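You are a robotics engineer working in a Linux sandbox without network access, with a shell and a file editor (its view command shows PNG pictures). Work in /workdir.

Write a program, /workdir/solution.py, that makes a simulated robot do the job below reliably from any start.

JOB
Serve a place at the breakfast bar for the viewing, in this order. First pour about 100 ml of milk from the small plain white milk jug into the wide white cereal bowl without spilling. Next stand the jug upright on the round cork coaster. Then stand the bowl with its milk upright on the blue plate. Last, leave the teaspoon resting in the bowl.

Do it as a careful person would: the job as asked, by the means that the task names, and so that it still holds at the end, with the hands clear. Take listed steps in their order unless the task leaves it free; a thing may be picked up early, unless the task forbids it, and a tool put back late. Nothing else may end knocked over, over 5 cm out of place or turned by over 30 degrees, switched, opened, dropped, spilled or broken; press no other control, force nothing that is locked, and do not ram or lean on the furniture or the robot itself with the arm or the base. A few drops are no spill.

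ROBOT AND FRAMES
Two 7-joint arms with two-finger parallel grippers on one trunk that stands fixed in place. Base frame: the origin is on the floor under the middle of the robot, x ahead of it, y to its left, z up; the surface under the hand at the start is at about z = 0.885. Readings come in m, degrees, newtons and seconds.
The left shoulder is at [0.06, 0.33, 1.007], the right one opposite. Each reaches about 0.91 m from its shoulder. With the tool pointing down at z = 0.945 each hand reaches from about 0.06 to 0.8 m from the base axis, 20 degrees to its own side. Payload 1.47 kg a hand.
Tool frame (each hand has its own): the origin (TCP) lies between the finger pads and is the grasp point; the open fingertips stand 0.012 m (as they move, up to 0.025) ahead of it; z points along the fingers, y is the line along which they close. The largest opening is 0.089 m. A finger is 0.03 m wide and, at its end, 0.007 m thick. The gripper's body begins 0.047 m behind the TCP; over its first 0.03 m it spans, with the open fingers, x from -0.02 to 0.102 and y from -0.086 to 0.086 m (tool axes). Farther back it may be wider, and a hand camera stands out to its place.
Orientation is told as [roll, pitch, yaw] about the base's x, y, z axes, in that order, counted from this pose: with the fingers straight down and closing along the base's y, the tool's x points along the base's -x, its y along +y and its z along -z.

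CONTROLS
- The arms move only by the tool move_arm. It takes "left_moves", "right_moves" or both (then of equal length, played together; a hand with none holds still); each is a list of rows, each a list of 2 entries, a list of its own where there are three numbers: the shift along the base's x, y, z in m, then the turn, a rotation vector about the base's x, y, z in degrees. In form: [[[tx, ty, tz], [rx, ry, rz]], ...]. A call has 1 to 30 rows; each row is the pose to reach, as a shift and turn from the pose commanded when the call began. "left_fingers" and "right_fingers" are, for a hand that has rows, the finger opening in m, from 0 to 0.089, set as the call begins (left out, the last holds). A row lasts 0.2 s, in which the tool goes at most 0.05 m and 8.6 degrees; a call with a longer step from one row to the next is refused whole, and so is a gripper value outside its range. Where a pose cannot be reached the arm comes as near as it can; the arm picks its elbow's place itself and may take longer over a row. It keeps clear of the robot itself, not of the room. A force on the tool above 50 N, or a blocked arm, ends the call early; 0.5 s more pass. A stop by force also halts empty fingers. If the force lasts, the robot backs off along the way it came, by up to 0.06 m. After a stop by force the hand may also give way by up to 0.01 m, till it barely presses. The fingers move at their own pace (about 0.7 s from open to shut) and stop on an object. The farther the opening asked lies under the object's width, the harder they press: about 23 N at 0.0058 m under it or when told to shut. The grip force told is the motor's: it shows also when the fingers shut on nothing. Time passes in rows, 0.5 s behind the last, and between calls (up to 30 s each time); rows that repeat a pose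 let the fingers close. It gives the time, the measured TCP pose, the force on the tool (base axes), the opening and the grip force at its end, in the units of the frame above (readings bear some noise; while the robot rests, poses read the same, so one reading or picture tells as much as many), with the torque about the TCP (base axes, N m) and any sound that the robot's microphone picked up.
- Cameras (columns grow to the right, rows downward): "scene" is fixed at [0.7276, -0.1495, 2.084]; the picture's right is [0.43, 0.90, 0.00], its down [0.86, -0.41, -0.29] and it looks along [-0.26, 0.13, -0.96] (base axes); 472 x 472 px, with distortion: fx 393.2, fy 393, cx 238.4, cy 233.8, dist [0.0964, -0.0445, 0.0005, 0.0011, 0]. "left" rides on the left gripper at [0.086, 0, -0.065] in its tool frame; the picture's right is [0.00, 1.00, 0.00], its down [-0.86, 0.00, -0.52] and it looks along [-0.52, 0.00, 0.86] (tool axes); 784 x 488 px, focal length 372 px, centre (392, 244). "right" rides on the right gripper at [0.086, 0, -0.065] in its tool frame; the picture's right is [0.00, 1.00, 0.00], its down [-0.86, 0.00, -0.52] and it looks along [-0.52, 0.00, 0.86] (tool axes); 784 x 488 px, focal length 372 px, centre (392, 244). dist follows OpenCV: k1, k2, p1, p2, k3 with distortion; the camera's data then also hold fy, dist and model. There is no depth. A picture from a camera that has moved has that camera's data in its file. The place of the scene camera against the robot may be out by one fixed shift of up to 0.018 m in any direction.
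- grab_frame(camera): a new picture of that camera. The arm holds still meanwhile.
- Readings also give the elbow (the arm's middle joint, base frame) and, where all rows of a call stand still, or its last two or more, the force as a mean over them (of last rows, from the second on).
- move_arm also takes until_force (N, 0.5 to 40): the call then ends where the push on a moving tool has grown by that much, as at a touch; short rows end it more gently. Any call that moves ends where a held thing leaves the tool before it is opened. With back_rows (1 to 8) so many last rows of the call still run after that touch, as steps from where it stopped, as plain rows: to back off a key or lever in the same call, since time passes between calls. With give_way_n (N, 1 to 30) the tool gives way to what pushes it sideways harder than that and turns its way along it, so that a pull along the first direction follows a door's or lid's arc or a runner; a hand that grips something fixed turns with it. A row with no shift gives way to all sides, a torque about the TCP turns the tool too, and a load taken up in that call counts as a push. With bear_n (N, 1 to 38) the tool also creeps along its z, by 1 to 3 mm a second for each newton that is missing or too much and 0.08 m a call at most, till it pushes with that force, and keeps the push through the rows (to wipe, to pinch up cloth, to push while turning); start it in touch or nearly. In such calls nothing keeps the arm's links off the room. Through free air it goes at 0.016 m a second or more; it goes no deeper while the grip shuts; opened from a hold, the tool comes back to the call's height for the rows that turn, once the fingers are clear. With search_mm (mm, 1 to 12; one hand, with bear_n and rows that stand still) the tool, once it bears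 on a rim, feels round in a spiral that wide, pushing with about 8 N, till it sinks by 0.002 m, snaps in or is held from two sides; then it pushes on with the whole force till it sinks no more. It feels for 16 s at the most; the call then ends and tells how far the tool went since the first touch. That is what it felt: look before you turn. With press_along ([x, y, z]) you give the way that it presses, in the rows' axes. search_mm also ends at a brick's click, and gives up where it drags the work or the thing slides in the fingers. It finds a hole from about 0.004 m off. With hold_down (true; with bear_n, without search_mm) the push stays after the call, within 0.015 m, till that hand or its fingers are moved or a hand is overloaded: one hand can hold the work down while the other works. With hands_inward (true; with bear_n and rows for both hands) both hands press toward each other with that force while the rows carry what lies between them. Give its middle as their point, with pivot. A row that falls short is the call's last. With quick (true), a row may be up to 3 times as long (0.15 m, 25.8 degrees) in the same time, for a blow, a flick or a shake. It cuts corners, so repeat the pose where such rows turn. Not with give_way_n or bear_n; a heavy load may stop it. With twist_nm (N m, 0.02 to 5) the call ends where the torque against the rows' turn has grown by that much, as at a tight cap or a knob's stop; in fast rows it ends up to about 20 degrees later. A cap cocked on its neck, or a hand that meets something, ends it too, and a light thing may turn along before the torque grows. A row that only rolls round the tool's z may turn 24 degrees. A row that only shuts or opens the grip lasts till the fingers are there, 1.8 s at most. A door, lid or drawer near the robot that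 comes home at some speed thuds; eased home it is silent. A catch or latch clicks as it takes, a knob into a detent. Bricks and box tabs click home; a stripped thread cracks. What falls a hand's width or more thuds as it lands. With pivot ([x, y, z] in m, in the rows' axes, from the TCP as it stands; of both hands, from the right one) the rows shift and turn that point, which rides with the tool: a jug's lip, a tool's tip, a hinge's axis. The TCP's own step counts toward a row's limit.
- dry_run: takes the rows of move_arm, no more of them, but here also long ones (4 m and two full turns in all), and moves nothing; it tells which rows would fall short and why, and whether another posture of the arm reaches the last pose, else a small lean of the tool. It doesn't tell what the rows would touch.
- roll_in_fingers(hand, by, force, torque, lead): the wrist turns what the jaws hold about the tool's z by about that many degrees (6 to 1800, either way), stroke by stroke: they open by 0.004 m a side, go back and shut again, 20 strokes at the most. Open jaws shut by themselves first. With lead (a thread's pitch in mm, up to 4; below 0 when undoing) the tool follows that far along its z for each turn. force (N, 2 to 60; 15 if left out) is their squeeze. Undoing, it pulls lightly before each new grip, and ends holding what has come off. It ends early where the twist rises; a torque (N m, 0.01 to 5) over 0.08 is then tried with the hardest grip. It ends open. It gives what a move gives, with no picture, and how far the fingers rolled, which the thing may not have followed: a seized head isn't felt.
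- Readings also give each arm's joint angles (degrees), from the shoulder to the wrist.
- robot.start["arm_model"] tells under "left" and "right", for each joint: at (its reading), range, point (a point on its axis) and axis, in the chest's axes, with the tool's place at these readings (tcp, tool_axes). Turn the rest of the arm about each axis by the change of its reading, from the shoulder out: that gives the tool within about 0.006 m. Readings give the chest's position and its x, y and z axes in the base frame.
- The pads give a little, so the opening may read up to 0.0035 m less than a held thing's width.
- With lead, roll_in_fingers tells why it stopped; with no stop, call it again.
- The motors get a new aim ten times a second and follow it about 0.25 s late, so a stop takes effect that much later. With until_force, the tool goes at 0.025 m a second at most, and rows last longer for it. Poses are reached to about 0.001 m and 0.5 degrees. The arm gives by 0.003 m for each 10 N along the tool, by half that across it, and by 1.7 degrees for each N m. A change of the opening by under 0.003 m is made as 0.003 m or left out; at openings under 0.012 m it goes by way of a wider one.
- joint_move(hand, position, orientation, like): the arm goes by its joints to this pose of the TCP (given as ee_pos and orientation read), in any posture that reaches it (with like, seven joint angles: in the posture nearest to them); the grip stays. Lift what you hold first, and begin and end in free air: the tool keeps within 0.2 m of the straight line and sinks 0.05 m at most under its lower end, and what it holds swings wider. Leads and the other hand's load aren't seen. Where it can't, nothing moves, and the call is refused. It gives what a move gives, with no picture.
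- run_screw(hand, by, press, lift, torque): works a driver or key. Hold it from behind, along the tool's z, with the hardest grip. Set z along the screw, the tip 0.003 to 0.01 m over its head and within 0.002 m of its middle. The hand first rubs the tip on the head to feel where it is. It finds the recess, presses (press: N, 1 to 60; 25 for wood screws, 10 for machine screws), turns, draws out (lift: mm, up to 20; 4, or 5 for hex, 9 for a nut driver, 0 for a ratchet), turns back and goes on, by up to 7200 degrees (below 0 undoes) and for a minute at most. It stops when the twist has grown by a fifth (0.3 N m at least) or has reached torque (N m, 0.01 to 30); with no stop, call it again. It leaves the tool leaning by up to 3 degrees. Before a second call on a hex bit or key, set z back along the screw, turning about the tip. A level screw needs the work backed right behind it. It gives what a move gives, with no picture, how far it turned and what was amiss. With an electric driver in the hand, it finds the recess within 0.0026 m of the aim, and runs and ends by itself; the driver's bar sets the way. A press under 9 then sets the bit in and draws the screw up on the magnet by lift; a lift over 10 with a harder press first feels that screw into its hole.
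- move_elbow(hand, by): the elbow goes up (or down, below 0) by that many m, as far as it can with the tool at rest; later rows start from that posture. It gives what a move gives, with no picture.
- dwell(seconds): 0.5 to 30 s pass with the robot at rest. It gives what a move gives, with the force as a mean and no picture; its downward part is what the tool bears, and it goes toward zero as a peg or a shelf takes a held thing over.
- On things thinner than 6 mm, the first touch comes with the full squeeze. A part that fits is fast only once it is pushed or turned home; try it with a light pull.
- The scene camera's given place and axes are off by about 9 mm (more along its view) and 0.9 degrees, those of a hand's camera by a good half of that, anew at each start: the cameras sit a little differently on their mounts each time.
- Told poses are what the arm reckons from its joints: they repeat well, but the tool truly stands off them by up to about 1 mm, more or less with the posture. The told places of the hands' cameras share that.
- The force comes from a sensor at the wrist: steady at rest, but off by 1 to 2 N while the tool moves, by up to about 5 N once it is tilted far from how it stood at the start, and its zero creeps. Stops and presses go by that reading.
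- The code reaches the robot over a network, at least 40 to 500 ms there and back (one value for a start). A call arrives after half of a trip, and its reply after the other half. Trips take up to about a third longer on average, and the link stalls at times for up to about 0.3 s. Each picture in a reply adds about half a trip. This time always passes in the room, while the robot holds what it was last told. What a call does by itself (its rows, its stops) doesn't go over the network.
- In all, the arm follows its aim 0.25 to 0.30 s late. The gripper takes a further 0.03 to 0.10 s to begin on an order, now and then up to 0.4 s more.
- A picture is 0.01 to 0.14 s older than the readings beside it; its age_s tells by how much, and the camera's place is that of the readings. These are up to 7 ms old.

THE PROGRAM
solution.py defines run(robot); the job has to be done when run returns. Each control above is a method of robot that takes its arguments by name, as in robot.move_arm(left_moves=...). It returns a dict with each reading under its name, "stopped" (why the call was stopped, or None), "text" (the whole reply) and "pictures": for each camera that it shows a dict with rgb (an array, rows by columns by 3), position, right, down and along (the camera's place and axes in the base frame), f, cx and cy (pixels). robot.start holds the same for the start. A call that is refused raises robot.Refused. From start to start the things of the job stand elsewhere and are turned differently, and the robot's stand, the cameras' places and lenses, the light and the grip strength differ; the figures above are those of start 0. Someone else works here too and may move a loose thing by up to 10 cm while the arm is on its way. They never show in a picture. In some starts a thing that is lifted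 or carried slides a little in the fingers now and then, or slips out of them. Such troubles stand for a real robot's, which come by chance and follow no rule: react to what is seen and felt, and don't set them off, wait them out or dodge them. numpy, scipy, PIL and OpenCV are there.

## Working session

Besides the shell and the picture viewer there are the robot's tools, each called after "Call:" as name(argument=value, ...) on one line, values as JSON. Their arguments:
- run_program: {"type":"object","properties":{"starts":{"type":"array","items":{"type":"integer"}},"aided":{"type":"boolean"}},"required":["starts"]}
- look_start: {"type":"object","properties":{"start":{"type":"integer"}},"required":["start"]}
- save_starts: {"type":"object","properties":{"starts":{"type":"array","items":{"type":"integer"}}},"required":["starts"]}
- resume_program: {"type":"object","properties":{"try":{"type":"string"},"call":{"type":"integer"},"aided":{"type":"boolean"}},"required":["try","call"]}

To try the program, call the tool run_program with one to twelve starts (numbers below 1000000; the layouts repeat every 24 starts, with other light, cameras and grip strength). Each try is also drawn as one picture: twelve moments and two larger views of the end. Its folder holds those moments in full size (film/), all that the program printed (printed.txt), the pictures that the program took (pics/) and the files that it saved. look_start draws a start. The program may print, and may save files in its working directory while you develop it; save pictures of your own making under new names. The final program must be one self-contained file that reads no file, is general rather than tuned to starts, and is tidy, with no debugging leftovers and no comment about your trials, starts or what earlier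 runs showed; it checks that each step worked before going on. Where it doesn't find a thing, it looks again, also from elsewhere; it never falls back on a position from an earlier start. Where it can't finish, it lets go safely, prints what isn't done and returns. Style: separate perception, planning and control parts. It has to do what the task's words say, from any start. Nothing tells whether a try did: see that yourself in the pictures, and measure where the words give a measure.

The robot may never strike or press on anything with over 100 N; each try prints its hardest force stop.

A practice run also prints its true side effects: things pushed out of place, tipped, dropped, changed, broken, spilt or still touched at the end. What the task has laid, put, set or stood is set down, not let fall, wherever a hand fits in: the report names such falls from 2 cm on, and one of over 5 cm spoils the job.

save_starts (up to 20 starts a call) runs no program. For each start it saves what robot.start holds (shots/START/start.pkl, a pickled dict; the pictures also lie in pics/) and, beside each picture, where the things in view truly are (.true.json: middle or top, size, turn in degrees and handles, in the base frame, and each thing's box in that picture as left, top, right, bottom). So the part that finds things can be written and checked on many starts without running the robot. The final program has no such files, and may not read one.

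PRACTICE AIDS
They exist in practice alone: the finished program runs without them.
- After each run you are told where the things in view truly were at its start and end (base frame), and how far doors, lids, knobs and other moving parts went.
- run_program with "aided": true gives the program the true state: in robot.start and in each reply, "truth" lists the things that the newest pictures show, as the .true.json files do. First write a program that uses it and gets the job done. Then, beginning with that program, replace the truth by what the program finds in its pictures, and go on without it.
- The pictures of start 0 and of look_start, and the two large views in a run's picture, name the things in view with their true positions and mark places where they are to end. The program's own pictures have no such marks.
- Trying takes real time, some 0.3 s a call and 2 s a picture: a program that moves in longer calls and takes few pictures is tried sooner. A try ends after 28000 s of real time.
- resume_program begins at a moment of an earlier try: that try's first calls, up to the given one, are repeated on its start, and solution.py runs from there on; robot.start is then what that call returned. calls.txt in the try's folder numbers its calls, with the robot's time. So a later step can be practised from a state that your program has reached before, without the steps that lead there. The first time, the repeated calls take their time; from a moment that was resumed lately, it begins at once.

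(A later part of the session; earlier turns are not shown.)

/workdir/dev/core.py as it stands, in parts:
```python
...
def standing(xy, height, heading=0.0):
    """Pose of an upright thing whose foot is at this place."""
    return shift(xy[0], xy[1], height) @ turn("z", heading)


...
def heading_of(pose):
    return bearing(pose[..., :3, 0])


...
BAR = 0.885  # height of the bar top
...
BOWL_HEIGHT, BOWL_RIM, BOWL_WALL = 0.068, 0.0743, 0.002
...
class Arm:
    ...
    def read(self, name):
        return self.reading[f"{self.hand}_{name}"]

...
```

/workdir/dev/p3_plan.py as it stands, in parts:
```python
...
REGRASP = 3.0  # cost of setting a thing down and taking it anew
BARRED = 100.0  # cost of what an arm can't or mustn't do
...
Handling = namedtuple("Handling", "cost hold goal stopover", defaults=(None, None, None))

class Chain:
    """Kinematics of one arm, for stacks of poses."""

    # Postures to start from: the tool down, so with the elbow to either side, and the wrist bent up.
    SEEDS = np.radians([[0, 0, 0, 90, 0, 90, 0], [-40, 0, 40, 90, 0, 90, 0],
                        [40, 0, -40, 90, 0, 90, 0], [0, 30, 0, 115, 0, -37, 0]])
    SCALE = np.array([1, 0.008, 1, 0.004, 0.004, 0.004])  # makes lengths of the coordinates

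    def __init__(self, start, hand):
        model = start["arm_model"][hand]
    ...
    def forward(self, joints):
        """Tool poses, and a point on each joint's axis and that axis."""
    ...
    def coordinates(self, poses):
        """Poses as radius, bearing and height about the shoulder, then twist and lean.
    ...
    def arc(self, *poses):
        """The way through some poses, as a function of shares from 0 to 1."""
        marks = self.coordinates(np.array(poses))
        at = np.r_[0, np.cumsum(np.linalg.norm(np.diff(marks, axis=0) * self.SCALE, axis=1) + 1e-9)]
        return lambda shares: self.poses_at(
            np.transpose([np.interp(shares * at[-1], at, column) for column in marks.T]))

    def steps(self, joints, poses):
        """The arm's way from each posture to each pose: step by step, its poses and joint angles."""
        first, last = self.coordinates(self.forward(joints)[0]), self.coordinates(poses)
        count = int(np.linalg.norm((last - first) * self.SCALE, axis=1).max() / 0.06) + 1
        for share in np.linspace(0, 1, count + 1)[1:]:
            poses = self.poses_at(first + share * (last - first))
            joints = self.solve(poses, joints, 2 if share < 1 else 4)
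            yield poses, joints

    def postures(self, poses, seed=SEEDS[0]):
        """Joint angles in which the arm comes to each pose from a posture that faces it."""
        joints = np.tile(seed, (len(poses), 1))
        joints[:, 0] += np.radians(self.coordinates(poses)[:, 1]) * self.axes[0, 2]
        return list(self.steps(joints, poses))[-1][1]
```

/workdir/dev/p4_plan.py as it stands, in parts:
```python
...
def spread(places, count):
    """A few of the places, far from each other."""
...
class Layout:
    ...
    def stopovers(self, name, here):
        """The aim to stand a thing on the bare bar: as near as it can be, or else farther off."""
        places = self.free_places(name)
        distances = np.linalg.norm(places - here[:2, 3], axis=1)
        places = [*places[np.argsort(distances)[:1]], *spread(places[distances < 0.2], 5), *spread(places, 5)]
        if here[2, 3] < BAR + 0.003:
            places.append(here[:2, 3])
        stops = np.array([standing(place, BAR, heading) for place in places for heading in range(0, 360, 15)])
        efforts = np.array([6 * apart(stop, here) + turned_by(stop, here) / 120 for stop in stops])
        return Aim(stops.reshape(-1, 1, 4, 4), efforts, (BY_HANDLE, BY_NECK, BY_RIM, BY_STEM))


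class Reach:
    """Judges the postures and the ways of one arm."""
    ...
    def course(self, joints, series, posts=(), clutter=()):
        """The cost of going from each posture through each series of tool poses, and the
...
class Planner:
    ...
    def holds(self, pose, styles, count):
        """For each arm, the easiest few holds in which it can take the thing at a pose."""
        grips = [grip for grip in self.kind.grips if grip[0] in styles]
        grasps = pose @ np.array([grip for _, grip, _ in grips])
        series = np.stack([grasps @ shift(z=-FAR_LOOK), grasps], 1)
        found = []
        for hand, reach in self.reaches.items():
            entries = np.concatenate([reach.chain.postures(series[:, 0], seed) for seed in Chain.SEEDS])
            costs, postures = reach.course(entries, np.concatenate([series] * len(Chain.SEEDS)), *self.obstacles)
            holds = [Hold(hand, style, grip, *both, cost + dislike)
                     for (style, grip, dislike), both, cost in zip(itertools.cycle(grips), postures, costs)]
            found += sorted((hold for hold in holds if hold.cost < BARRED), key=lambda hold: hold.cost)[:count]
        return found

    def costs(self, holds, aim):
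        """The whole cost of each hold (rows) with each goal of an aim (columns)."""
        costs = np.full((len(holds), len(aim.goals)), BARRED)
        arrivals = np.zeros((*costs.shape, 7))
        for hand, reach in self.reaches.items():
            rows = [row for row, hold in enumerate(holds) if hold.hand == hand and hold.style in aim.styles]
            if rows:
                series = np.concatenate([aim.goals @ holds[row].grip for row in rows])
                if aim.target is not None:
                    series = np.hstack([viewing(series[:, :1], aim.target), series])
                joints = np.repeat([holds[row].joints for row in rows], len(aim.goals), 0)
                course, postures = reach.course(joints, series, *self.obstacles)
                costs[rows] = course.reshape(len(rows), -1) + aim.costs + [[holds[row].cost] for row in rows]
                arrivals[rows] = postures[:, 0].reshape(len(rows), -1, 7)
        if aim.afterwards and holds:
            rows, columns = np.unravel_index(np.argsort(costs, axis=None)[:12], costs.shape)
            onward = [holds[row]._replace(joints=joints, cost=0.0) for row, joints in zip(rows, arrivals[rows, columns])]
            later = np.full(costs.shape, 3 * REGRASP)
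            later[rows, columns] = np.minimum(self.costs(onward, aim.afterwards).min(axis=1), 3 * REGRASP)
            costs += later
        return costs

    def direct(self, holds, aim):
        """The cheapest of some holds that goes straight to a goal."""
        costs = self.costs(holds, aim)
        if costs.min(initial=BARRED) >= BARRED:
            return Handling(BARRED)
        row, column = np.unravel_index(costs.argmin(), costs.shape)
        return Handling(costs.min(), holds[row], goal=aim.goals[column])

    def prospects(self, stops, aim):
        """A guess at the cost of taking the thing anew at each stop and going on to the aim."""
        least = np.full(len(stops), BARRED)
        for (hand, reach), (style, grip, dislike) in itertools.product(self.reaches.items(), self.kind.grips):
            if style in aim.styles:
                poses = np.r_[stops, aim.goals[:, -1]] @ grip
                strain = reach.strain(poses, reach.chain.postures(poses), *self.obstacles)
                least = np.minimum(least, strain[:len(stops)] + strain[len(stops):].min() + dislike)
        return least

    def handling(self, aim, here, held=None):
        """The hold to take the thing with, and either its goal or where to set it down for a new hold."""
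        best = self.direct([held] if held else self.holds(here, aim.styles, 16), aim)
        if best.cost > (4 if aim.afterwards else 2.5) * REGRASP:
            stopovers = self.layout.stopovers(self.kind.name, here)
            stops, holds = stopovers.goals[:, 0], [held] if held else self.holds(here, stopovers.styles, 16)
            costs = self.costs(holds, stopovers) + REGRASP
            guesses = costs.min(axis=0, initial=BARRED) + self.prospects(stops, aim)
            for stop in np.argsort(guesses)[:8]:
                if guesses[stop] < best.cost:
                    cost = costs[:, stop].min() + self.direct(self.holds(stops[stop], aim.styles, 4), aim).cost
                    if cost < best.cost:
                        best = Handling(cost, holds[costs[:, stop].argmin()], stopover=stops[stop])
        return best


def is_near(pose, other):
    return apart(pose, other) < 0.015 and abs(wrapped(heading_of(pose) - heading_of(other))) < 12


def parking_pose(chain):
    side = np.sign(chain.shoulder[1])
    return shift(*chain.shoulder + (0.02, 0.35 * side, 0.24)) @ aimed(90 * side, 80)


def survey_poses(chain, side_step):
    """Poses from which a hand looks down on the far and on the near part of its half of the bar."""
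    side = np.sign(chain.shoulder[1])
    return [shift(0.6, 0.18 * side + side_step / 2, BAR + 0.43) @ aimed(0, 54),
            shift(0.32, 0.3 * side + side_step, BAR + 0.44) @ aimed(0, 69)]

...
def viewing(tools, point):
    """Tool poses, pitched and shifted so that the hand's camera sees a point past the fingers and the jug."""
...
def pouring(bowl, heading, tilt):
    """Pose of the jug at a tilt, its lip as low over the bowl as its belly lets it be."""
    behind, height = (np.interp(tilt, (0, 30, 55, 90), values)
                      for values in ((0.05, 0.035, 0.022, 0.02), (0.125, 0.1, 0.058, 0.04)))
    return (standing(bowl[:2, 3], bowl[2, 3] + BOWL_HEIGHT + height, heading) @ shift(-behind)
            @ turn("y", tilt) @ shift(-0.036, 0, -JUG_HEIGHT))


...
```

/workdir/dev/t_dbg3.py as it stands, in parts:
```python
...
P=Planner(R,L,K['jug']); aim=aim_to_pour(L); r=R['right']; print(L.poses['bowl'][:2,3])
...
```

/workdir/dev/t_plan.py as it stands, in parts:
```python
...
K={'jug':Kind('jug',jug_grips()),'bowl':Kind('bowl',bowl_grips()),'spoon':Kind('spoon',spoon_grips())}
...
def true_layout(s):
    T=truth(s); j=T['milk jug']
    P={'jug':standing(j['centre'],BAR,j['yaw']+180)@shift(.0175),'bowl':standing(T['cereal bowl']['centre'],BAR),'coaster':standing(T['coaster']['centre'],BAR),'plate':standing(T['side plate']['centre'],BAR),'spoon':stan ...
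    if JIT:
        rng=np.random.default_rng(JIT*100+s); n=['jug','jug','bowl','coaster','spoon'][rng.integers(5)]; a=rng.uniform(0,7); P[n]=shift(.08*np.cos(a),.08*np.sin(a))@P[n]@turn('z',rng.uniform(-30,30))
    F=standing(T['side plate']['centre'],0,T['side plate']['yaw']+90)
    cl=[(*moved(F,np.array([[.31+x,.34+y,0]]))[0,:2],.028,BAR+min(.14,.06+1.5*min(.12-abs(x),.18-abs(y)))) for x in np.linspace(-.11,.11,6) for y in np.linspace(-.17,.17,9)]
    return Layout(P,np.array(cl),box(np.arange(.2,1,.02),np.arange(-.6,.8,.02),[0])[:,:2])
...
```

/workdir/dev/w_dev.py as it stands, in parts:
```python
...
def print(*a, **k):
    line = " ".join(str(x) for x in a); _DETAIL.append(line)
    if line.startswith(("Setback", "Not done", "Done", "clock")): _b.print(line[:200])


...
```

```bash
cd /workdir/dev; export OMP_NUM_THREADS=1 OPENBLAS_NUM_THREADS=1; cat ds.py | head -30; cat t_dbg3.py; cat p0_head.py p1_view.py p2_find.py p3_plan.py p4_plan.py > core.py; time SLID=1 python3 t_plan.py ../pics/plan.png 2>&1 | sort -n
```

```text
import glob,pickle,os,sys,time,json
import numpy as np,cv2
from util import loadpic
NAMES = {"jug": "milk jug", "bowl": "cereal bowl", "coaster": "coaster", "plate": "side plate", "spoon": "teaspoon"}
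def load_core():
    g={}
    exec(''.join(open(f'/workdir/dev/{p}.py').read() for p in ['p0_head','p1_view','p2_find','p3_plan','p4_plan']),g); return g
globals().update(load_core())
np.set_printoptions(precision=4,suppress=True,linewidth=170)
def pics(run):
    return [x for x in sorted(glob.glob(run+'/pics/*.png'),key=lambda p:int(os.path.basename(p).split('_')[0])) if '/000_' not in x]
def entries(pattern='*',kinds=None):
    for run in sorted(glob.glob('/workdir/runs/'+pattern)):
        if not os.path.exists(run+'/log.pkl'): continue
        P=pics(run)
        for e in pickle.load(open(run+'/log.pkl','rb')):
            if kinds and e['kind'] not in kinds: continue
            e['run']=run; e['name']=os.path.basename(run)
            if 'n' in e:
                if e['n']>len(P): continue
                e['file']=P[e['n']-1]
            yield e
def view_of(e):
    v=View(loadpic(e['file']),e['corr']); v.clear=cv2.imdecode(e['clear'],0); v.file=e['file']; return v
def true_pose(name,t):
    if name == "jug":
        return standing(t["centre"], t["foot_top_z"][0], t["yaw"] + 180) @ shift(0.0175)
    return standing(t["centre"], BAR if name in ("plate", "coaster") else t["foot_top_z"][0], t["yaw"] if name == "spoon" else 0)
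def draw(v,items,file=None):
    im=cv2.cvtColor(loadpic(v.file)['rgb'],cv2.COLOR_RGB2BGR).copy()
from t_plan import *
s=int(sys.argv[1])
d=pickle.load(open(f'../shots/{s}/start.pkl','rb')); C={h:Chain(d,h) for h in('left','right')}
R={'left':Reach(C['left'],C['right'].shoulder),'right':Reach(C['right'],C['left'].shoulder)}; L=true_layout(s)
def needs(r,poses,joints,posts):
    tools, points, axes = r.chain.forward(joints)
    wrist, (low, high) = points[:, 4], r.chain.limits
    forearm = wrist[:, None] + np.array([[0], [0.1], [0.2], [0.3]]) * axes[:, None, 4]
    balls = np.concatenate([moved(poses, HAND_BALLS[:, :3]), forearm, points[:, 3:4]], 1)
    radii = np.r_[HAND_BALLS[:, 3], [ARM_RADIUS] * 5]
    return np.array([np.abs(tools - poses).max(axis=(1, 2)),np.degrees(np.minimum(joints - low, high - joints)).min(axis=1),np.linalg.norm(wrist - r.chain.shoulder, axis=1),clearance(balls, radii, r.robot),clearance(balls, radii, [(0, 0, 2, BAR)]),clearance(balls, radii,posts),clearance(balls, radii,L.clutter)]).T
P=Planner(R,L,K['jug']); aim=aim_to_pour(L); r=R['right']; print(L.poses['bowl'][:2,3])
for style,grip,_ in K['jug'].grips[:6:3]:
  S=aim.goals@grip
  for seed in Chain.SEEDS[[0,3]]:
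    J=r.chain.postures(S[:,0],seed); co=r.chain.coordinates(S[:,0]); J0=J.copy(); N=[needs(r,S[:,0],J,L.posts('jug'))]
    for k in (1,2,3):
        for p,J in r.chain.steps(J,S[:,k]): N.append(needs(r,p,J,L.posts('jug')))
    N=np.array(N)
    print('skew',round(bearing(grip[:3,2])))
    for i in range(0,24,2): print(f"tw{co[i,3]:5.0f} r{co[i,0]:.2f}",np.degrees(J0[i]).round().astype(int),np.degrees(J[i]).round().astype(int),f"miss{N[:,i,0].max():.3f} lim{N[:,i,1].min():.0f} wr{N[:,i,2].max():.2f}",N[:,i,3:6].min(0).round(2))
0 l(p24,-90)c3.8[0.31 s2.1]  |CO l(p11,-90)c2.0[0.31 s2.0]  |B r(p70,-60)c0.2[0.45 s0.2]  |S l(p90,180)c0.6[0.48 s0.5]  4s
1 r(p24,90)c7.9[0.51 s1.6]  |CO r(p11,90)c3.8[0.40 s3.0]  |B r(p70,-40)c0.3[0.45 s0.2]  |S l(p90,180)c1.5[0.52 s1.0]  3s
2 r(p24,90)c5.3[0.68 s2.0]  |CO r(p11,90)c5.0[0.23 s4.5]  |B r(p70,80)c0.2[0.39 s0.2]  |S l(p90,180)c0.9[0.38 s0.7]  2s
3 l(p18,90)c6.3[0.58 s1.8]  |CO l(p11,90)c5.6[0.27 s3.6]  |B r(p70,-60)c0.2[0.31 s0.1]  |S l(p90,180)c1.2[0.58 s1.0]  3s
4 r(p33,160)c11.1stop(0.74,-0.16,-135)[0.20 s1.2] l(p18,90)c3.0[0.61 s1.6]  |CO l(p11,90)c1.0[0.34 s1.0]  |B l(p70,-120)c0.3[0.39 s0.2]  |S l(p75,180)c2.0[0.37 s1.7]  9s
5 l(p18,90)c3.7[0.64 s2.0]  |CO l(p11,90)c1.9[0.34 s2.0]  |B r(p70,-60)c0.2[0.31 s0.2]  |S l(p90,180)c0.9[0.43 s0.7]  2s
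6 l(p33,140)c12.9stop(0.78,0.06,-120)[0.16 s0.5] l(p18,90)c4.7[0.61 s1.4]  |CO l(p11,90)c3.2[0.43 s2.9]  |B l(p70,-100)c0.3[0.40 s0.2]  |S l(p90,180)c1.2[0.50 s0.7]  8s
7 l(p33,-140)c12.2stop(0.80,0.08,75)[0.42 s2.3] l(p24,-90)c4.0[0.50 s1.8]  |CO l(p11,-90)c8.6stop(0.46,-0.08,-75)[0.11 s2.7] l(p24,90)c2.1[0.29 s0.9]  |B l(p70,-140)c0.3[0.46 s0.2]  |S l(p75,0)c1.3[0.38 s0.4]  10s
8 l(p18,90)c2.7[0.64 s1.6]  |CO l(p11,90)c1.0[0.29 s1.0]  |B r(p70,-40)c0.2[0.33 s0.2]  |S l(p90,180)c1.9[0.55 s1.3]  2s
9 l(p43,0)c12.2stop(0.76,0.02,-45)[0.12 s0.5] l(p18,90)c7.6[0.70 s2.3]  |CO l(p11,90)c11.1stop(0.60,-0.30,-105)[0.39 s1.7] r(p24,90)c4.1[0.17 s1.5]  |B r(p70,-80)c0.3[0.44 s0.2]  |S l(p90,180)c0.5[0.40 s0.5]  14s
10 NONE |CO r(p18,-90)c5.2[0.29 s1.5]  |B r(p70,-80)c0.3[0.43 s0.2]  |S l(p90,180)c0.7[0.31 s0.6]  10s
11 NONE |CO r(p43,-160)c7.8stop(0.62,-0.16,-120)[0.21 s0.5] l(p24,90)c1.5[0.18 s0.4]  |B r(p70,-100)c0.3[0.36 s0.2]  |S l(p90,180)c1.0[0.56 s0.8]  11s
12 l(p24,-90)c12.7[0.49 s3.8]  |CO NONE |B l(p70,-0)c0.2[0.34 s0.1]  |S l(p75,0)c1.3[0.35 s0.4]  9s
13 l(p43,0)c7.2stop(0.78,0.04,-45)[0.00 s0.3] l(p18,90)c3.1[0.62 s1.7]  |CO l(p11,90)c1.8[0.34 s1.8]  |B r(p70,-40)c0.2[0.36 s0.2]  |S l(p90,180)c0.5[0.41 s0.5]  9s
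14 l(p43,0)c9.5stop(0.85,0.07,-15)[0.03 s0.4] r(p24,90)c5.4[0.87 s2.1]  |CO r(p11,90)c1.6[0.36 s1.7]  |B r(p70,-60)c0.2[0.49 s0.2]  |S l(p90,180)c0.8[0.54 s0.7]  8s
15 l(p18,90)c5.5[0.51 s1.8]  |CO l(p11,90)c1.8[0.46 s1.8]  |B l(p70,-0)c0.3[0.45 s0.3]  |S l(p90,180)c1.1[0.43 s0.8]  2s
16 NONE |CO l(p43,180)c7.3stop(0.78,0.10,120)[0.01 s0.5] l(p18,-90)c2.6[0.19 s1.7]  |B l(p70,-120)c0.3[0.37 s0.2]  |S l(p75,0)c1.3[0.33 s0.4]  16s
17 l(p18,90)c3.5[0.80 s2.3]  |CO l(p11,90)c1.5[0.58 s1.5]  |B l(p70,-120)c0.2[0.29 s0.2]  |S l(p90,180)c0.7[0.27 s0.6]  2s
18 l(p33,-20)c8.8stop(0.82,-0.04,15)[0.15 s0.8] l(p24,-90)c2.6[0.33 s0.9]  |CO l(p11,-90)c0.9[0.31 s0.9]  |B r(p70,60)c0.2[0.44 s0.2]  |S l(p90,180)c1.3[0.52 s0.9]  11s
19 NONE |CO r(p33,-20)c8.4stop(0.84,-0.14,75)[0.01 s0.3] r(p12,-90)c3.2[0.26 s1.4]  |B r(p70,-120)c0.3[0.46 s0.3]  |S l(p90,180)c1.3[0.54 s1.1]  9s
20 r(p33,180)c12.4stop(0.76,-0.02,-105)[0.14 s1.3] l(p18,90)c5.3[0.63 s1.9]  |CO l(p11,90)c5.1[0.20 s3.1]  |B r(p70,-60)c0.2[0.40 s0.2]  |S l(p90,180)c0.7[0.43 s0.5]  13s
21 l(p33,20)c13.3stop(0.74,-0.06,-60)[0.13 s0.5] l(p24,90)c6.6[0.61 s3.1]  |CO l(p11,90)c2.9[0.25 s2.9]  |B r(p70,-120)c0.3[0.46 s0.3]  |S l(p90,180)c0.7[0.52 s0.6]  11s
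22 l(p24,90)c11.2[0.58 s1.3]  |CO NONE |B r(p70,-80)c0.2[0.44 s0.2]  |S l(p90,180)c1.1[0.38 s0.6]  2s
23 r(p33,-140)c22.2stop(0.68,-0.22,75)[0.20 s0.9] l(p24,-90)c13.7[0.60 s2.9]  |CO NONE |B l(p70,-120)c0.3[0.44 s0.2]  |S l(p70,-136)c2.7[0.40 s1.3]  15s
real	1m39.182s
user	3m3.568s
sys	0m1.642s
```

View /workdir/pics/plan.png

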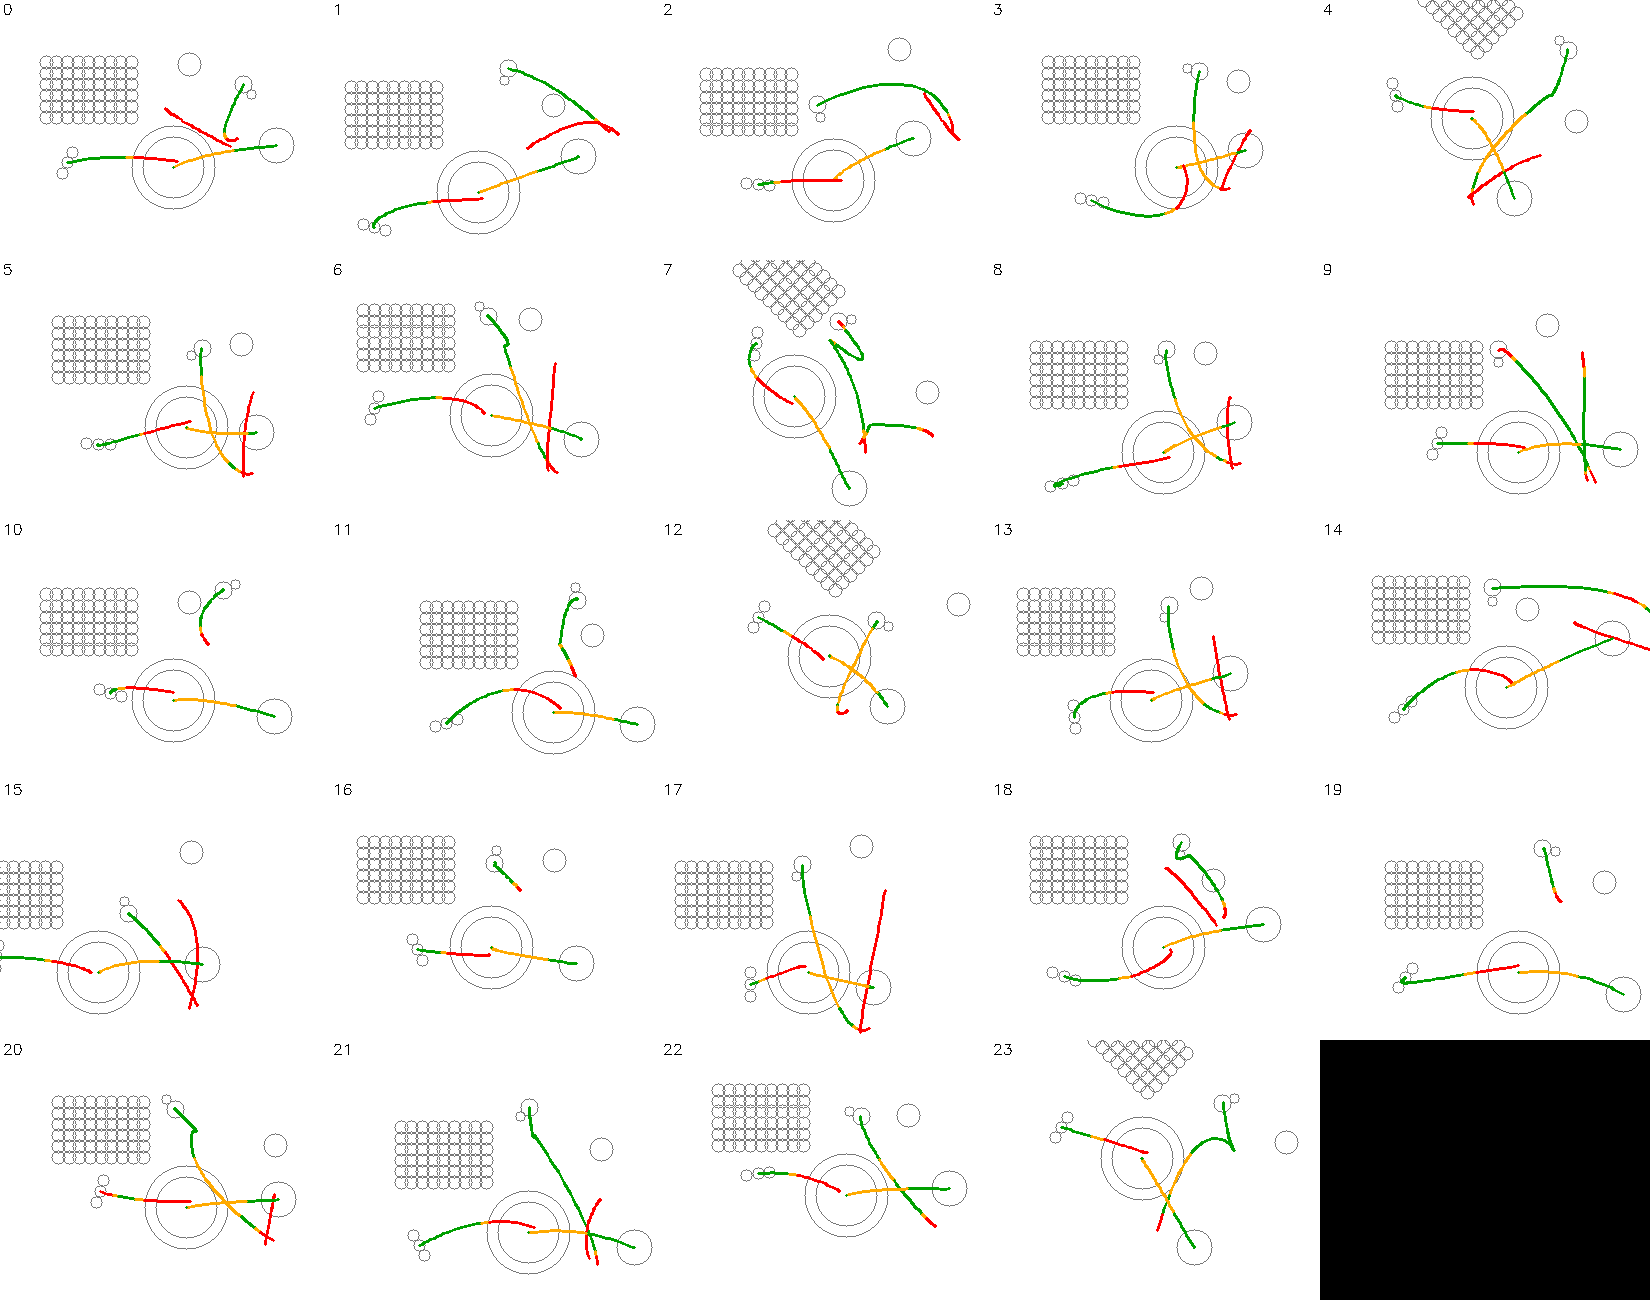

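```bash
cd /workdir/dev; export OMP_NUM_THREADS=1 OPENBLAS_NUM_THREADS=1; cat > t_lay.py <<'E'
from t_plan import *
d=pickle.load(open(f'../shots/0/start.pkl','rb')); 
for h in ('left','right'):
    c=Chain(d,h); print(h,np.degrees(c.limits).round()); print(c.points.round(3))
for s in range(24):
    L=true_layout(s); P=L.poses
    print(s,*[f"{n}({P[n][0,3]:.2f},{P[n][1,3]:+.2f}" + (f",{heading_of(P[n]):4.0f})" if n in('jug','spoon') else ")") for n in P])
E
python3 t_lay.py; python3 t_dbg3.py 19
```

```text
left [[-175. -116. -175.   -3. -175.  -95. -175.]
 [ 175.  118.  175.  181.  175.  178.  175.]]
[[0.06  0.33  1.007]
 [0.06  0.33  1.007]
 [0.048 0.338 1.299]
 [0.089 0.305 1.302]
 [0.327 0.109 1.47 ]
 [0.327 0.109 1.47 ]
 [0.386 0.061 1.373]]
right [[-175. -116. -175.   -3. -175.  -95. -175.]
 [ 175.  118.  175.  181.  175.  178.  175.]]
[[ 0.06  -0.33   1.007]
 [ 0.06  -0.33   1.007]
 [ 0.017 -0.481  1.254]
 [ 0.052 -0.45   1.279]
 [ 0.273 -0.267  1.481]
 [ 0.273 -0.267  1.481]
 [ 0.328 -0.215  1.384]]
0 jug(0.78,-0.22,  39) bowl(0.54,-0.35) coaster(0.86,+0.00) plate(0.45,+0.07) spoon(0.47,+0.49, 156)
1 jug(0.84,+0.05, -17) bowl(0.49,-0.23) coaster(0.70,-0.13) plate(0.35,+0.17) spoon(0.21,+0.58,  75)
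2 jug(0.70,+0.13,  17) bowl(0.57,-0.25) coaster(0.92,-0.20) plate(0.40,+0.07) spoon(0.38,+0.37,  86)
3 jug(0.83,-0.08,-107) bowl(0.52,-0.26) coaster(0.79,-0.23) plate(0.45,+0.01) spoon(0.32,+0.35,  80)
4 jug(0.92,-0.23,-139) bowl(0.33,-0.02) coaster(0.64,-0.27) plate(0.65,+0.15) spoon(0.74,+0.46,-170)
5 jug(0.76,-0.05, -57) bowl(0.43,-0.27) coaster(0.78,-0.20) plate(0.45,+0.01) spoon(0.38,+0.37, -92)
6 jug(0.90,+0.13,-139) bowl(0.40,-0.25) coaster(0.88,-0.04) plate(0.50,+0.12) spoon(0.53,+0.58, -20)
7 jug(0.88,+0.04,  96) bowl(0.20,+0.00) coaster(0.59,-0.31) plate(0.58,+0.22) spoon(0.79,+0.38,  -5)
8 jug(0.76,+0.05, -39) bowl(0.47,-0.22) coaster(0.74,-0.10) plate(0.35,+0.07) spoon(0.23,+0.47, 104)
9 jug(0.76,+0.05,   0) bowl(0.36,-0.44) coaster(0.86,-0.15) plate(0.35,-0.04) spoon(0.39,+0.29, 158)
10 jug(0.84,-0.14, 114) bowl(0.34,-0.34) coaster(0.79,+0.00) plate(0.40,+0.07) spoon(0.43,+0.32,-107)
11 jug(0.80,-0.23,-169) bowl(0.30,-0.47) coaster(0.66,-0.29) plate(0.35,-0.14) spoon(0.31,+0.29, 108)
12 jug(0.72,-0.11,  64) bowl(0.37,-0.15) coaster(0.78,-0.43) plate(0.58,+0.08) spoon(0.73,+0.36, -27)
13 jug(0.78,+0.04, -19) bowl(0.51,-0.20) coaster(0.85,-0.09) plate(0.40,+0.12) spoon(0.33,+0.42,-176)
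14 jug(0.85,+0.07,   1) bowl(0.65,-0.41) coaster(0.76,-0.07) plate(0.45,+0.01) spoon(0.36,+0.43, 133)
15 jug(0.59,+0.25,-163) bowl(0.38,-0.05) coaster(0.83,-0.01) plate(0.35,+0.36) spoon(0.41,+0.78,  -9)
16 jug(0.79,+0.10, 173) bowl(0.39,-0.23) coaster(0.80,-0.14) plate(0.45,+0.12) spoon(0.44,+0.41,  27)
17 jug(0.78,+0.19, -27) bowl(0.29,-0.10) coaster(0.85,-0.04) plate(0.35,+0.17) spoon(0.30,+0.40, 179)
18 jug(0.87,-0.00,  -5) bowl(0.54,-0.33) coaster(0.72,-0.14) plate(0.45,+0.07) spoon(0.33,+0.46,  70)
19 jug(0.85,-0.13,  74) bowl(0.26,-0.45) coaster(0.71,-0.38) plate(0.35,-0.04) spoon(0.33,+0.42, -37)
20 jug(0.84,+0.06,-140) bowl(0.48,-0.35) coaster(0.70,-0.34) plate(0.45,+0.01) spoon(0.51,+0.36, 161)
21 jug(0.85,-0.04, -44) bowl(0.29,-0.46) coaster(0.68,-0.33) plate(0.35,-0.04) spoon(0.30,+0.40,-151)
22 jug(0.81,-0.04,-115) bowl(0.53,-0.40) coaster(0.82,-0.23) plate(0.50,+0.01) spoon(0.58,+0.37, -83)
23 jug(0.87,-0.17, 110) bowl(0.29,-0.06) coaster(0.71,-0.43) plate(0.65,+0.15) spoon(0.77,+0.47, 148)
[ 0.263 -0.453]
skew 90
tw  158 r0.14 [ -15  -21  -64  131    7  127 -154] [-15  11 -49 115  17 148 -84] miss0.000 lim21 wr0.45 [0.09 0.07 0.05]
tw -170 r0.22 [-102    9   40  112   -6  133  175] [ 175 -116   58  113   -7  128  129] miss0.739 lim0 wr0.48 [-0.03 -0.05 -0.06]
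tw -147 r0.29 [-83  21  42 100 -24 137 172] [ 90 -74 -89  99  12 159  -4] miss0.377 lim0 wr0.53 [-0.03 -0.05  0.05]
tw -127 r0.34 [-65  25  44  97 -41 135 159] [105 -84 -85 103  25 169  19] miss0.365 lim0 wr0.54 [-0.03 -0.05  0.05]
tw -108 r0.38 [-56  21  50 105 -53 127 147] [115 -80 -86 113  26 178  15] miss0.305 lim0 wr0.56 [-0.03 -0.04  0.05]
tw  -90 r0.39 [-61  10  68 119 -60 112 138] [-67 -85  72 155 -16  59 175] miss0.053 lim0 wr0.43 [-0.01  0.06  0.05]
tw  -71 r0.38 [-58 -37  66 141 -43  66 113] [-34 -90  59 175 -28  43 175] miss0.026 lim0 wr0.34 [0.01 0.06 0.05]
tw  -53 r0.34 [-32 -67  56 164 -26  40  89] [  37 -116   36  181  -50   70  154] miss0.149 lim0 wr0.22 [-0.03 -0.04  0.05]
tw  -32 r0.28 [  12 -100   46  181  -10   44   60] [ -87 -116  -39  181   30   78   61] miss0.556 lim0 wr0.13 [-0.04 -0.03  0.05]
tw   -8 r0.20 [  49 -116   30  181  -10   90   23] [ 175 -113   89  174  -66  156  111] miss0.480 lim0 wr0.17 [-0.04 -0.06 -0.06]
tw   27 r0.12 [ -68 -116  -64  177   14  109  -63] [-31 -60 -57 160  38  97 -18] miss0.055 lim0 wr0.24 [-0.04 -0.05  0.05]
tw   96 r0.09 [-26 -87 -66 155   7 110 -89] [  1 -32 -73 137  33 120 -37] miss0.000 lim26 wr0.36 [-0.02  0.04  0.05]
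skew 90
tw  158 r0.14 [-112   18   35  128 -172  -95   16] [-109   59   80  113 -162  -95  159] miss0.340 lim0 wr0.46 [ 0.09 -0.06  0.01]
tw -170 r0.22 [-33  37 -45 105 175 -95 -29] [ 133 -116   -5  105  175  -95  -95] miss0.533 lim0 wr0.52 [-0.03 -0.06 -0.05]
tw -147 r0.29 [-24  46 -42  86 167 -95 -43] [ 136  -15 -175   94  175  -95 -175] miss1.654 lim0 wr0.55 [-0.   -0.02  0.05]
tw -127 r0.34 [-14  49 -35  77 154 -95 -50] [ 152  -11 -175   96  175  -95 -175] miss1.497 lim0 wr0.58 [-0.03 -0.01  0.04]
tw -108 r0.38 [ -3  43 -24  83 140 -95 -50] [ 175 -116    4   84  175  -95  -72] miss1.135 lim0 wr0.65 [-0.02 -0.06 -0.06]
tw  -90 r0.39 [  9  32 -13  99 127 -95 -45] [ 37  13 -24 137 115 -95  60] miss0.060 lim0 wr0.51 [ 0.09 -0.06 -0.04]
tw  -71 r0.38 [ 24  18  -6 121 116 -87 -39] [ 32  -4  -2 159 101 -95  65] miss0.006 lim0 wr0.43 [ 0.06 -0.06 -0.06]
tw  -53 r0.34 [ 34   1   5 145 108 -80 -34] [ 34 -31  14 180  92 -83  60] miss0.000 lim1 wr0.32 [-0.02 -0.06 -0.06]
tw  -32 r0.28 [ 44 -24  22 168 109 -70 -38] [  48 -100   21  181  113  -58   -5] miss0.069 lim0 wr0.20 [-0.04 -0.06 -0.06]
tw   -8 r0.20 [ 117 -116   67  181  -25  116   43] [ 175 -113   89  174  -66  156  111] miss0.404 lim0 wr0.17 [-0.04 -0.06 -0.06]
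tw   27 r0.12 [ -55  -47  -50  170 -152  -84   54] [ -42    3  -44  152 -131  -95  108] miss0.229 lim0 wr0.28 [-0.04 -0.06  0.05]
tw   96 r0.09 [ -89   -2  -11  151 -160  -95   11] [-100   19   32  131 -145  -95  116] miss0.273 lim0 wr0.38 [-0.02 -0.06  0.01]
skew -90
tw  -23 r0.13 [  11 -116   64  178  -16  111   62] [-27 -59  55 161 -40  97  19] miss0.078 lim0 wr0.24 [-0.04 -0.05  0.05]
tw   11 r0.21 [-119 -116  -37  181   13   88  -29] [-175 -116  -81  180   50  141 -127] miss0.714 lim0 wr0.15 [-0.04 -0.06 -0.05]
tw   34 r0.28 [-69 -96 -47 181  11  41 -63] [   1 -116   31  181  -13   69  -72] miss0.607 lim0 wr0.13 [-0.04 -0.03  0.05]
tw   54 r0.34 [-28 -65 -56 162  28  42 -91] [ -92 -116  -46  181   37   63 -154] miss0.172 lim0 wr0.23 [-0.03 -0.04  0.05]
tw   73 r0.38 [  -3  -34  -67  140   44   69 -115] [ -25  -89  -60  173   27   44 -175] miss0.036 lim0 wr0.34 [0.02 0.06 0.05]
tw   91 r0.39 [  -3   11  -66  118   60  114 -139] [   7  -85  -73  153   16   61 -175] miss0.059 lim0 wr0.44 [0.09 0.06 0.05]
tw  110 r0.38 [  -6   21  -50  104   53  128 -148] [-175  -80   86  112  -26  178  -15] miss0.313 lim0 wr0.56 [-0.03 -0.04 -0.02]
tw  128 r0.34 [   4   25  -44   97   40  135 -160] [-167  -85   85  102  -25  168  -19] miss0.373 lim0 wr0.54 [-0.03 -0.05 -0.01]
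tw  149 r0.28 [  22   21  -42  100   22  137 -173] [-151  -74   89  100  -12  157    4] miss0.398 lim0 wr0.53 [-0.03 -0.05  0.01]
tw  172 r0.21 [  41    8  -40  114    5  132 -175] [-135 -104   73  110  -12  133  -28] miss0.600 lim0 wr0.47 [-0.05 -0.05 -0.05]
tw -155 r0.13 [-48 -26  65 133  -8 126 148] [-48  10  50 116 -19 147  82] miss0.000 lim27 wr0.45 [0.08 0.07 0.05]
tw  -89 r0.08 [-35 -92  66 157  -6 109  84] [-63 -39  73 139 -32 116  31] miss0.000 lim24 wr0.34 [-0.03  0.05  0.05]
skew -90
tw  -23 r0.13 [ -9 -53  50 170 151 -81 -61] [ -25    1   50  154  130  -95 -109] miss0.203 lim0 wr0.27 [-0.04 -0.06 -0.06]
tw   11 r0.21 [-120  -71  -35  177 -137  -59   82] [ -93 -116   25  166 -141  -50   85] miss0.224 lim0 wr0.21 [-0.04 -0.02 -0.03]
tw   34 r0.28 [-105  -22  -20  166 -108  -71   37] [-110  -94  -23  181 -112  -59   -2] miss0.089 lim0 wr0.21 [-0.04 -0.06  0.05]
tw   54 r0.34 [ -96    3   -4  143 -108  -81   34] [-96 -28 -13 178 -93 -85 -61] miss0.000 lim3 wr0.33 [-0.01 -0.06  0.05]
tw   73 r0.38 [ -85   20    7  119 -117  -87   40] [ -94   -3    3  157 -102  -95  -65] miss0.014 lim0 wr0.44 [ 0.06 -0.06  0.05]
tw   91 r0.39 [ -71   33   13   97 -128  -95   46] [-100   14   26  136 -116  -95  -59] miss0.057 lim0 wr0.52 [ 0.09 -0.06  0.05]
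tw  110 r0.38 [ -59   44   24   82 -142  -95   50] [-175 -116   28   75 -175  -95  108] miss1.410 lim0 wr0.64 [-0.02 -0.06 -0.05]
tw  128 r0.34 [ -48   49   35   77 -155  -95   49] [-166  -64  103   64 -175  -95  175] miss1.644 lim0 wr0.61 [-0.02 -0.    0.05]
tw  149 r0.28 [ -38   46   42   87 -167  -95   42] [-175  -89   68   62 -175  -95  161] miss1.595 lim0 wr0.61 [-0.   -0.02  0.02]
tw  172 r0.21 [ -29   36   45  106 -175  -95   28] [-175 -116   28  101 -175  -95  115] miss0.562 lim0 wr0.51 [-0.03 -0.06 -0.06]
tw -155 r0.13 [ 49  16 -33 130 171 -95 -15] [  49   58  -80  114  161  -95 -158] miss0.311 lim0 wr0.46 [ 0.08 -0.06 -0.06]
tw  -89 r0.08 [ 23  -3  15 153 160 -95 -12] [  32   16  -24  133  144  -95 -114] miss0.285 lim0 wr0.37 [-0.03 -0.06 -0.06]
```

```bash
cd /workdir/dev; export OMP_NUM_THREADS=1 OPENBLAS_NUM_THREADS=1; cat > t_map2.py <<'E'
# cost of pouring, by bowl place, for each arm (no obstacles)
from t_plan import *
d=pickle.load(open(f'../shots/0/start.pkl','rb')); C={h:Chain(d,h) for h in('left','right')}
R={'left':Reach(C['left'],C['right'].shoulder),'right':Reach(C['right'],C['left'].shoulder)}
def cell(a):
    x,y=a; B=standing((x,y),BAR); o=[]
    goals=np.array([[pouring(B,h,t) for t in (0,30,60,90)] for h in range(0,360,15)])
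    for hand in R:
        r=R[hand]; S=np.concatenate([goals@g for _,g,_ in K['jug'].grips[:6]]); S=np.hstack([viewing(S[:,:1],B[:3,3]+(0,0,.03)),S])
        best=(100,0,0)
        for k,seed in enumerate(Chain.SEEDS):
            c,_=r.course(r.chain.postures(S[:,0],seed),S,[(x,y,BOWL_RIM,BAR+BOWL_HEIGHT)]); i=c.argmin(); best=min(best,(c[i],k,r.chain.coordinates(S[i,1:2])[0,3]))
        o.append(f"{best[0]:4.1f}{'abcW'[best[1]]}{abs(best[2]):3.0f}" if best[0]<50 else "   -    ")
    return o
ys=np.arange(.1,-.51,-.1); xs=np.arange(.8,.15,-.1)
with Pool(2) as p: r=p.map(cell,[(x,y) for x in xs for y in ys])
for k in (0,1):
    print('   ',*[f'{y:8.1f}' for y in ys])
    for i,x in enumerate(xs): print(f'{x:.1f}',*[r[i*len(ys)+j][k] for j in range(len(ys))])
E
time python3 t_map2.py
```

```text
         0.1      0.0     -0.1     -0.2     -0.3     -0.4     -0.5
0.8  0.7W 13  0.6b 16  0.6c  5  2.7c 11    -        -        -    
0.7  0.7c 13  0.7W 15  0.7c  7  0.6b 10  1.7b  6    -        -    
0.6  0.5c 23  0.6c 15  0.9W 19  0.7W 12  0.6b  0  2.5b 12    -    
0.5  0.7c 52  0.6c 24  0.5c 17  0.8b  7  0.7W 16  0.6c  4    -    
0.4  0.9c 84  0.9c 44  0.6c 24  0.6c 20  0.8b 11  0.7b 20  1.9W 13
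0.3  0.9c 93  0.8c 77  0.8c 47  0.6c 26  0.8W 18  1.1b 14    -    
0.2  0.9c127  0.8c 79  0.9c 73  0.8c 31  1.0a 68    -        -    
         0.1      0.0     -0.1     -0.2     -0.3     -0.4     -0.5
0.8  0.8b 20  0.7W 30  0.9b 33  1.0b 25  1.1c 50  1.2b 25  1.3c 51
0.7  0.9b 32  1.0a 56  0.7b 23  0.8b 30  0.7c 31  0.7b 27  1.0c 34
0.6  1.0a 61  0.7c 32  0.7c 41  0.6c 33  0.7c 46  0.7c 40  0.6c 35
0.5  0.7c 34  0.7c 41  0.7c 52  0.8c 66  0.8c 62  0.8c 59  0.8c 56
0.4  0.7c 42  0.9c 70  0.9c 84  0.8c 81  0.9c109  0.8c 85  0.9c 85
0.3  0.8c 47  0.8c 77  0.9c 94  0.9c127  0.9c144  0.9c130  0.9c131
0.2  0.9c 73  0.8c 79  0.9c127  0.8c175    -      2.8c179  0.8c146
real	0m29.599s
user	0m50.648s
sys	0m0.152s
```

```bash
cd /workdir/dev; export OMP_NUM_THREADS=1 OPENBLAS_NUM_THREADS=1; python3 - <<'E'
import re
s=open('p4_plan.py').read()
a=s.index('    def prospects(self'); b=s.index('def is_near')
s=s[:a]+'''    def prospects(self, stops, aim):
        """A guess at the cost of taking the thing anew at each stop, worked backward from the aim."""
        least = np.full(len(stops), BARRED)
        for (hand, reach), (style, grip, dislike) in itertools.product(self.reaches.items(), self.kind.grips):
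            if style in aim.styles:
                series = np.concatenate([tool_series(aim, grip)] * len(Chain.SEEDS))
                entries = reach.chain.entries(series[:len(aim.goals), 0])
                ends = reach.course(entries, series, *self.obstacles)[0]
                for end in np.argsort(ends)[:2]:
                    back = reach.course(entries[end], (stops @ grip)[:, None], *self.obstacles)[0]
                    least = np.minimum(least, back + ends[end] + dislike)
        return least

    def handling(self, aim, here, held=None):
        """The hold to take the thing with, and either its goal or where to set it down for a new hold."""
        best = self.direct([held] if held else self.holds(here, aim.styles, 16), aim)
        if best.cost > (4 if aim.afterwards else 2.5) * REGRASP:
            stopovers = self.layout.stopovers(self.kind.name, here)
            holds = [held] if held else self.holds(here, stopovers.styles, 16)
            costs = self.costs(holds, stopovers) + REGRASP
            within = costs.min(axis=0, initial=BARRED) < best.cost
            stops, costs = stopovers.goals[within, 0], costs[:, within]
            guesses = costs.min(axis=0, initial=BARRED) + self.prospects(stops, aim)
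            for stop in np.argsort(guesses)[:8]:
                if guesses[stop] < best.cost:
                    cost = costs[:, stop].min() + self.direct(self.holds(stops[stop], aim.styles, 4), aim).cost
                    if DBG: print('   ',stops[stop][:2,3],round(heading_of(stops[stop])),costs[:, stop].min().round(1),guesses[stop].round(1),round(cost,1))
                    if cost < best.cost:
                        best = Handling(cost, holds[costs[:, stop].argmin()], stopover=stops[stop])
        return best


import os; DBG=os.environ.get('DBG')
def tool_series(aim, grip):
    """For each goal of an aim, the poses that the tool goes through with a grip."""
    series = aim.goals @ grip
    return series if aim.target is None else np.hstack([viewing(series[:, :1], aim.target), series])


'''+s[b:]
s=s.replace('''                series = np.concatenate([aim.goals @ holds[row].grip for row in rows])
                if aim.target is not None:
                    series = np.hstack([viewing(series[:, :1], aim.target), series])
''','''                series = np.concatenate([tool_series(aim, holds[row].grip) for row in rows])
''')
s=s.replace('''            entries = np.concatenate([reach.chain.postures(series[:, 0], seed) for seed in Chain.SEEDS])
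            costs, postures = reach.course(entries, np.concatenate([series] * len(Chain.SEEDS)), *self.obstacles)
''','''            entries = reach.chain.entries(series[:, 0])
            costs, postures = reach.course(entries, np.concatenate([series] * len(Chain.SEEDS)), *self.obstacles)
''')
s=s.replace('''        places = [*places[np.argsort(distances)[:1]], *spread(places[distances < 0.2], 5), *spread(places, 5)]
        if here[2, 3] < BAR + 0.003:
            places.append(here[:2, 3])
''','''        places = [*places[np.argsort(distances)[:1]], *spread(places[distances < 0.2], 5), *spread(places, 6)]
        places = np.unique(places + [here[:2, 3]] * int(here[2, 3] < BAR + 0.003), axis=0)
''')
open('p4_plan.py','w').write(s)
s=open('p3_plan.py').read()
s=s.replace('''        return list(self.steps(joints, poses))[-1][1]
''','''        return list(self.steps(joints, poses))[-1][1]

    def entries(self, poses):
        """Postures for all the poses, from one seed after the other."""
        return np.concatenate([self.postures(poses, seed) for seed in self.SEEDS])
''')
s=s.replace('''        marks = self.coordinates(np.array(poses))
''','''        marks = unwound(self.coordinates(np.array(poses)))
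''')
s=s.replace('''        first, last = self.coordinates(self.forward(joints)[0]), self.coordinates(poses)
''','''        first, last = unwound(np.array([self.coordinates(self.forward(joints)[0]), self.coordinates(poses)]))
''')
s=s.replace('''class Chain:
''','''def unwound(series):
    """A series of arm coordinates in which a small step of the twist stays small where it passes 180."""
    series[..., 3] = np.unwrap(series[..., 3], discont=270, axis=0, period=360)
    return series


class Chain:
''')
open('p3_plan.py','w').write(s)
E
time DBG=1 SLID=1 python3 t_plan.py ../pics/plan.png 16 2>&1;  DBG=1 SLID=1 python3 t_plan.py ../pics/plan.png 22 2>&1
```

```text
    [0.78 0.1 ] 120 4.6 7.7 104.6
    [0.74 0.04] 120 5.0 8.0 105.0
    [0.72 0.16] 120 5.2 8.0 105.2
    [0.68 0.  ] -135 5.8 8.2 105.8
    [0.78 0.1 ] 105 5.2 8.2 105.2
    [ 0.68 -0.04] -135 6.2 8.3 9.6
    [ 0.6 -0.1] -150 6.2 8.3 9.7
    [0.7886 0.1001] 120 4.6 8.3 104.6
16 l(p43,160)c9.6stop(0.68,-0.04,-135)[0.19 s0.6] l(p24,90)c3.4[0.50 s1.5]  |CO l(p11,90)c1.5[0.36 s1.3]  |B l(p70,-120)c0.3[0.37 s0.2]  |S l(p75,0)c1.3[0.33 s0.4]  18s
22 l(p24,90)c11.2[0.58 s1.3]  |CO NONE |B r(p70,-80)c0.2[0.44 s0.2]  |S l(p90,180)c1.1[0.38 s0.6]  7s
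real	0m18.428s
user	0m18.179s
sys	0m0.233s
```

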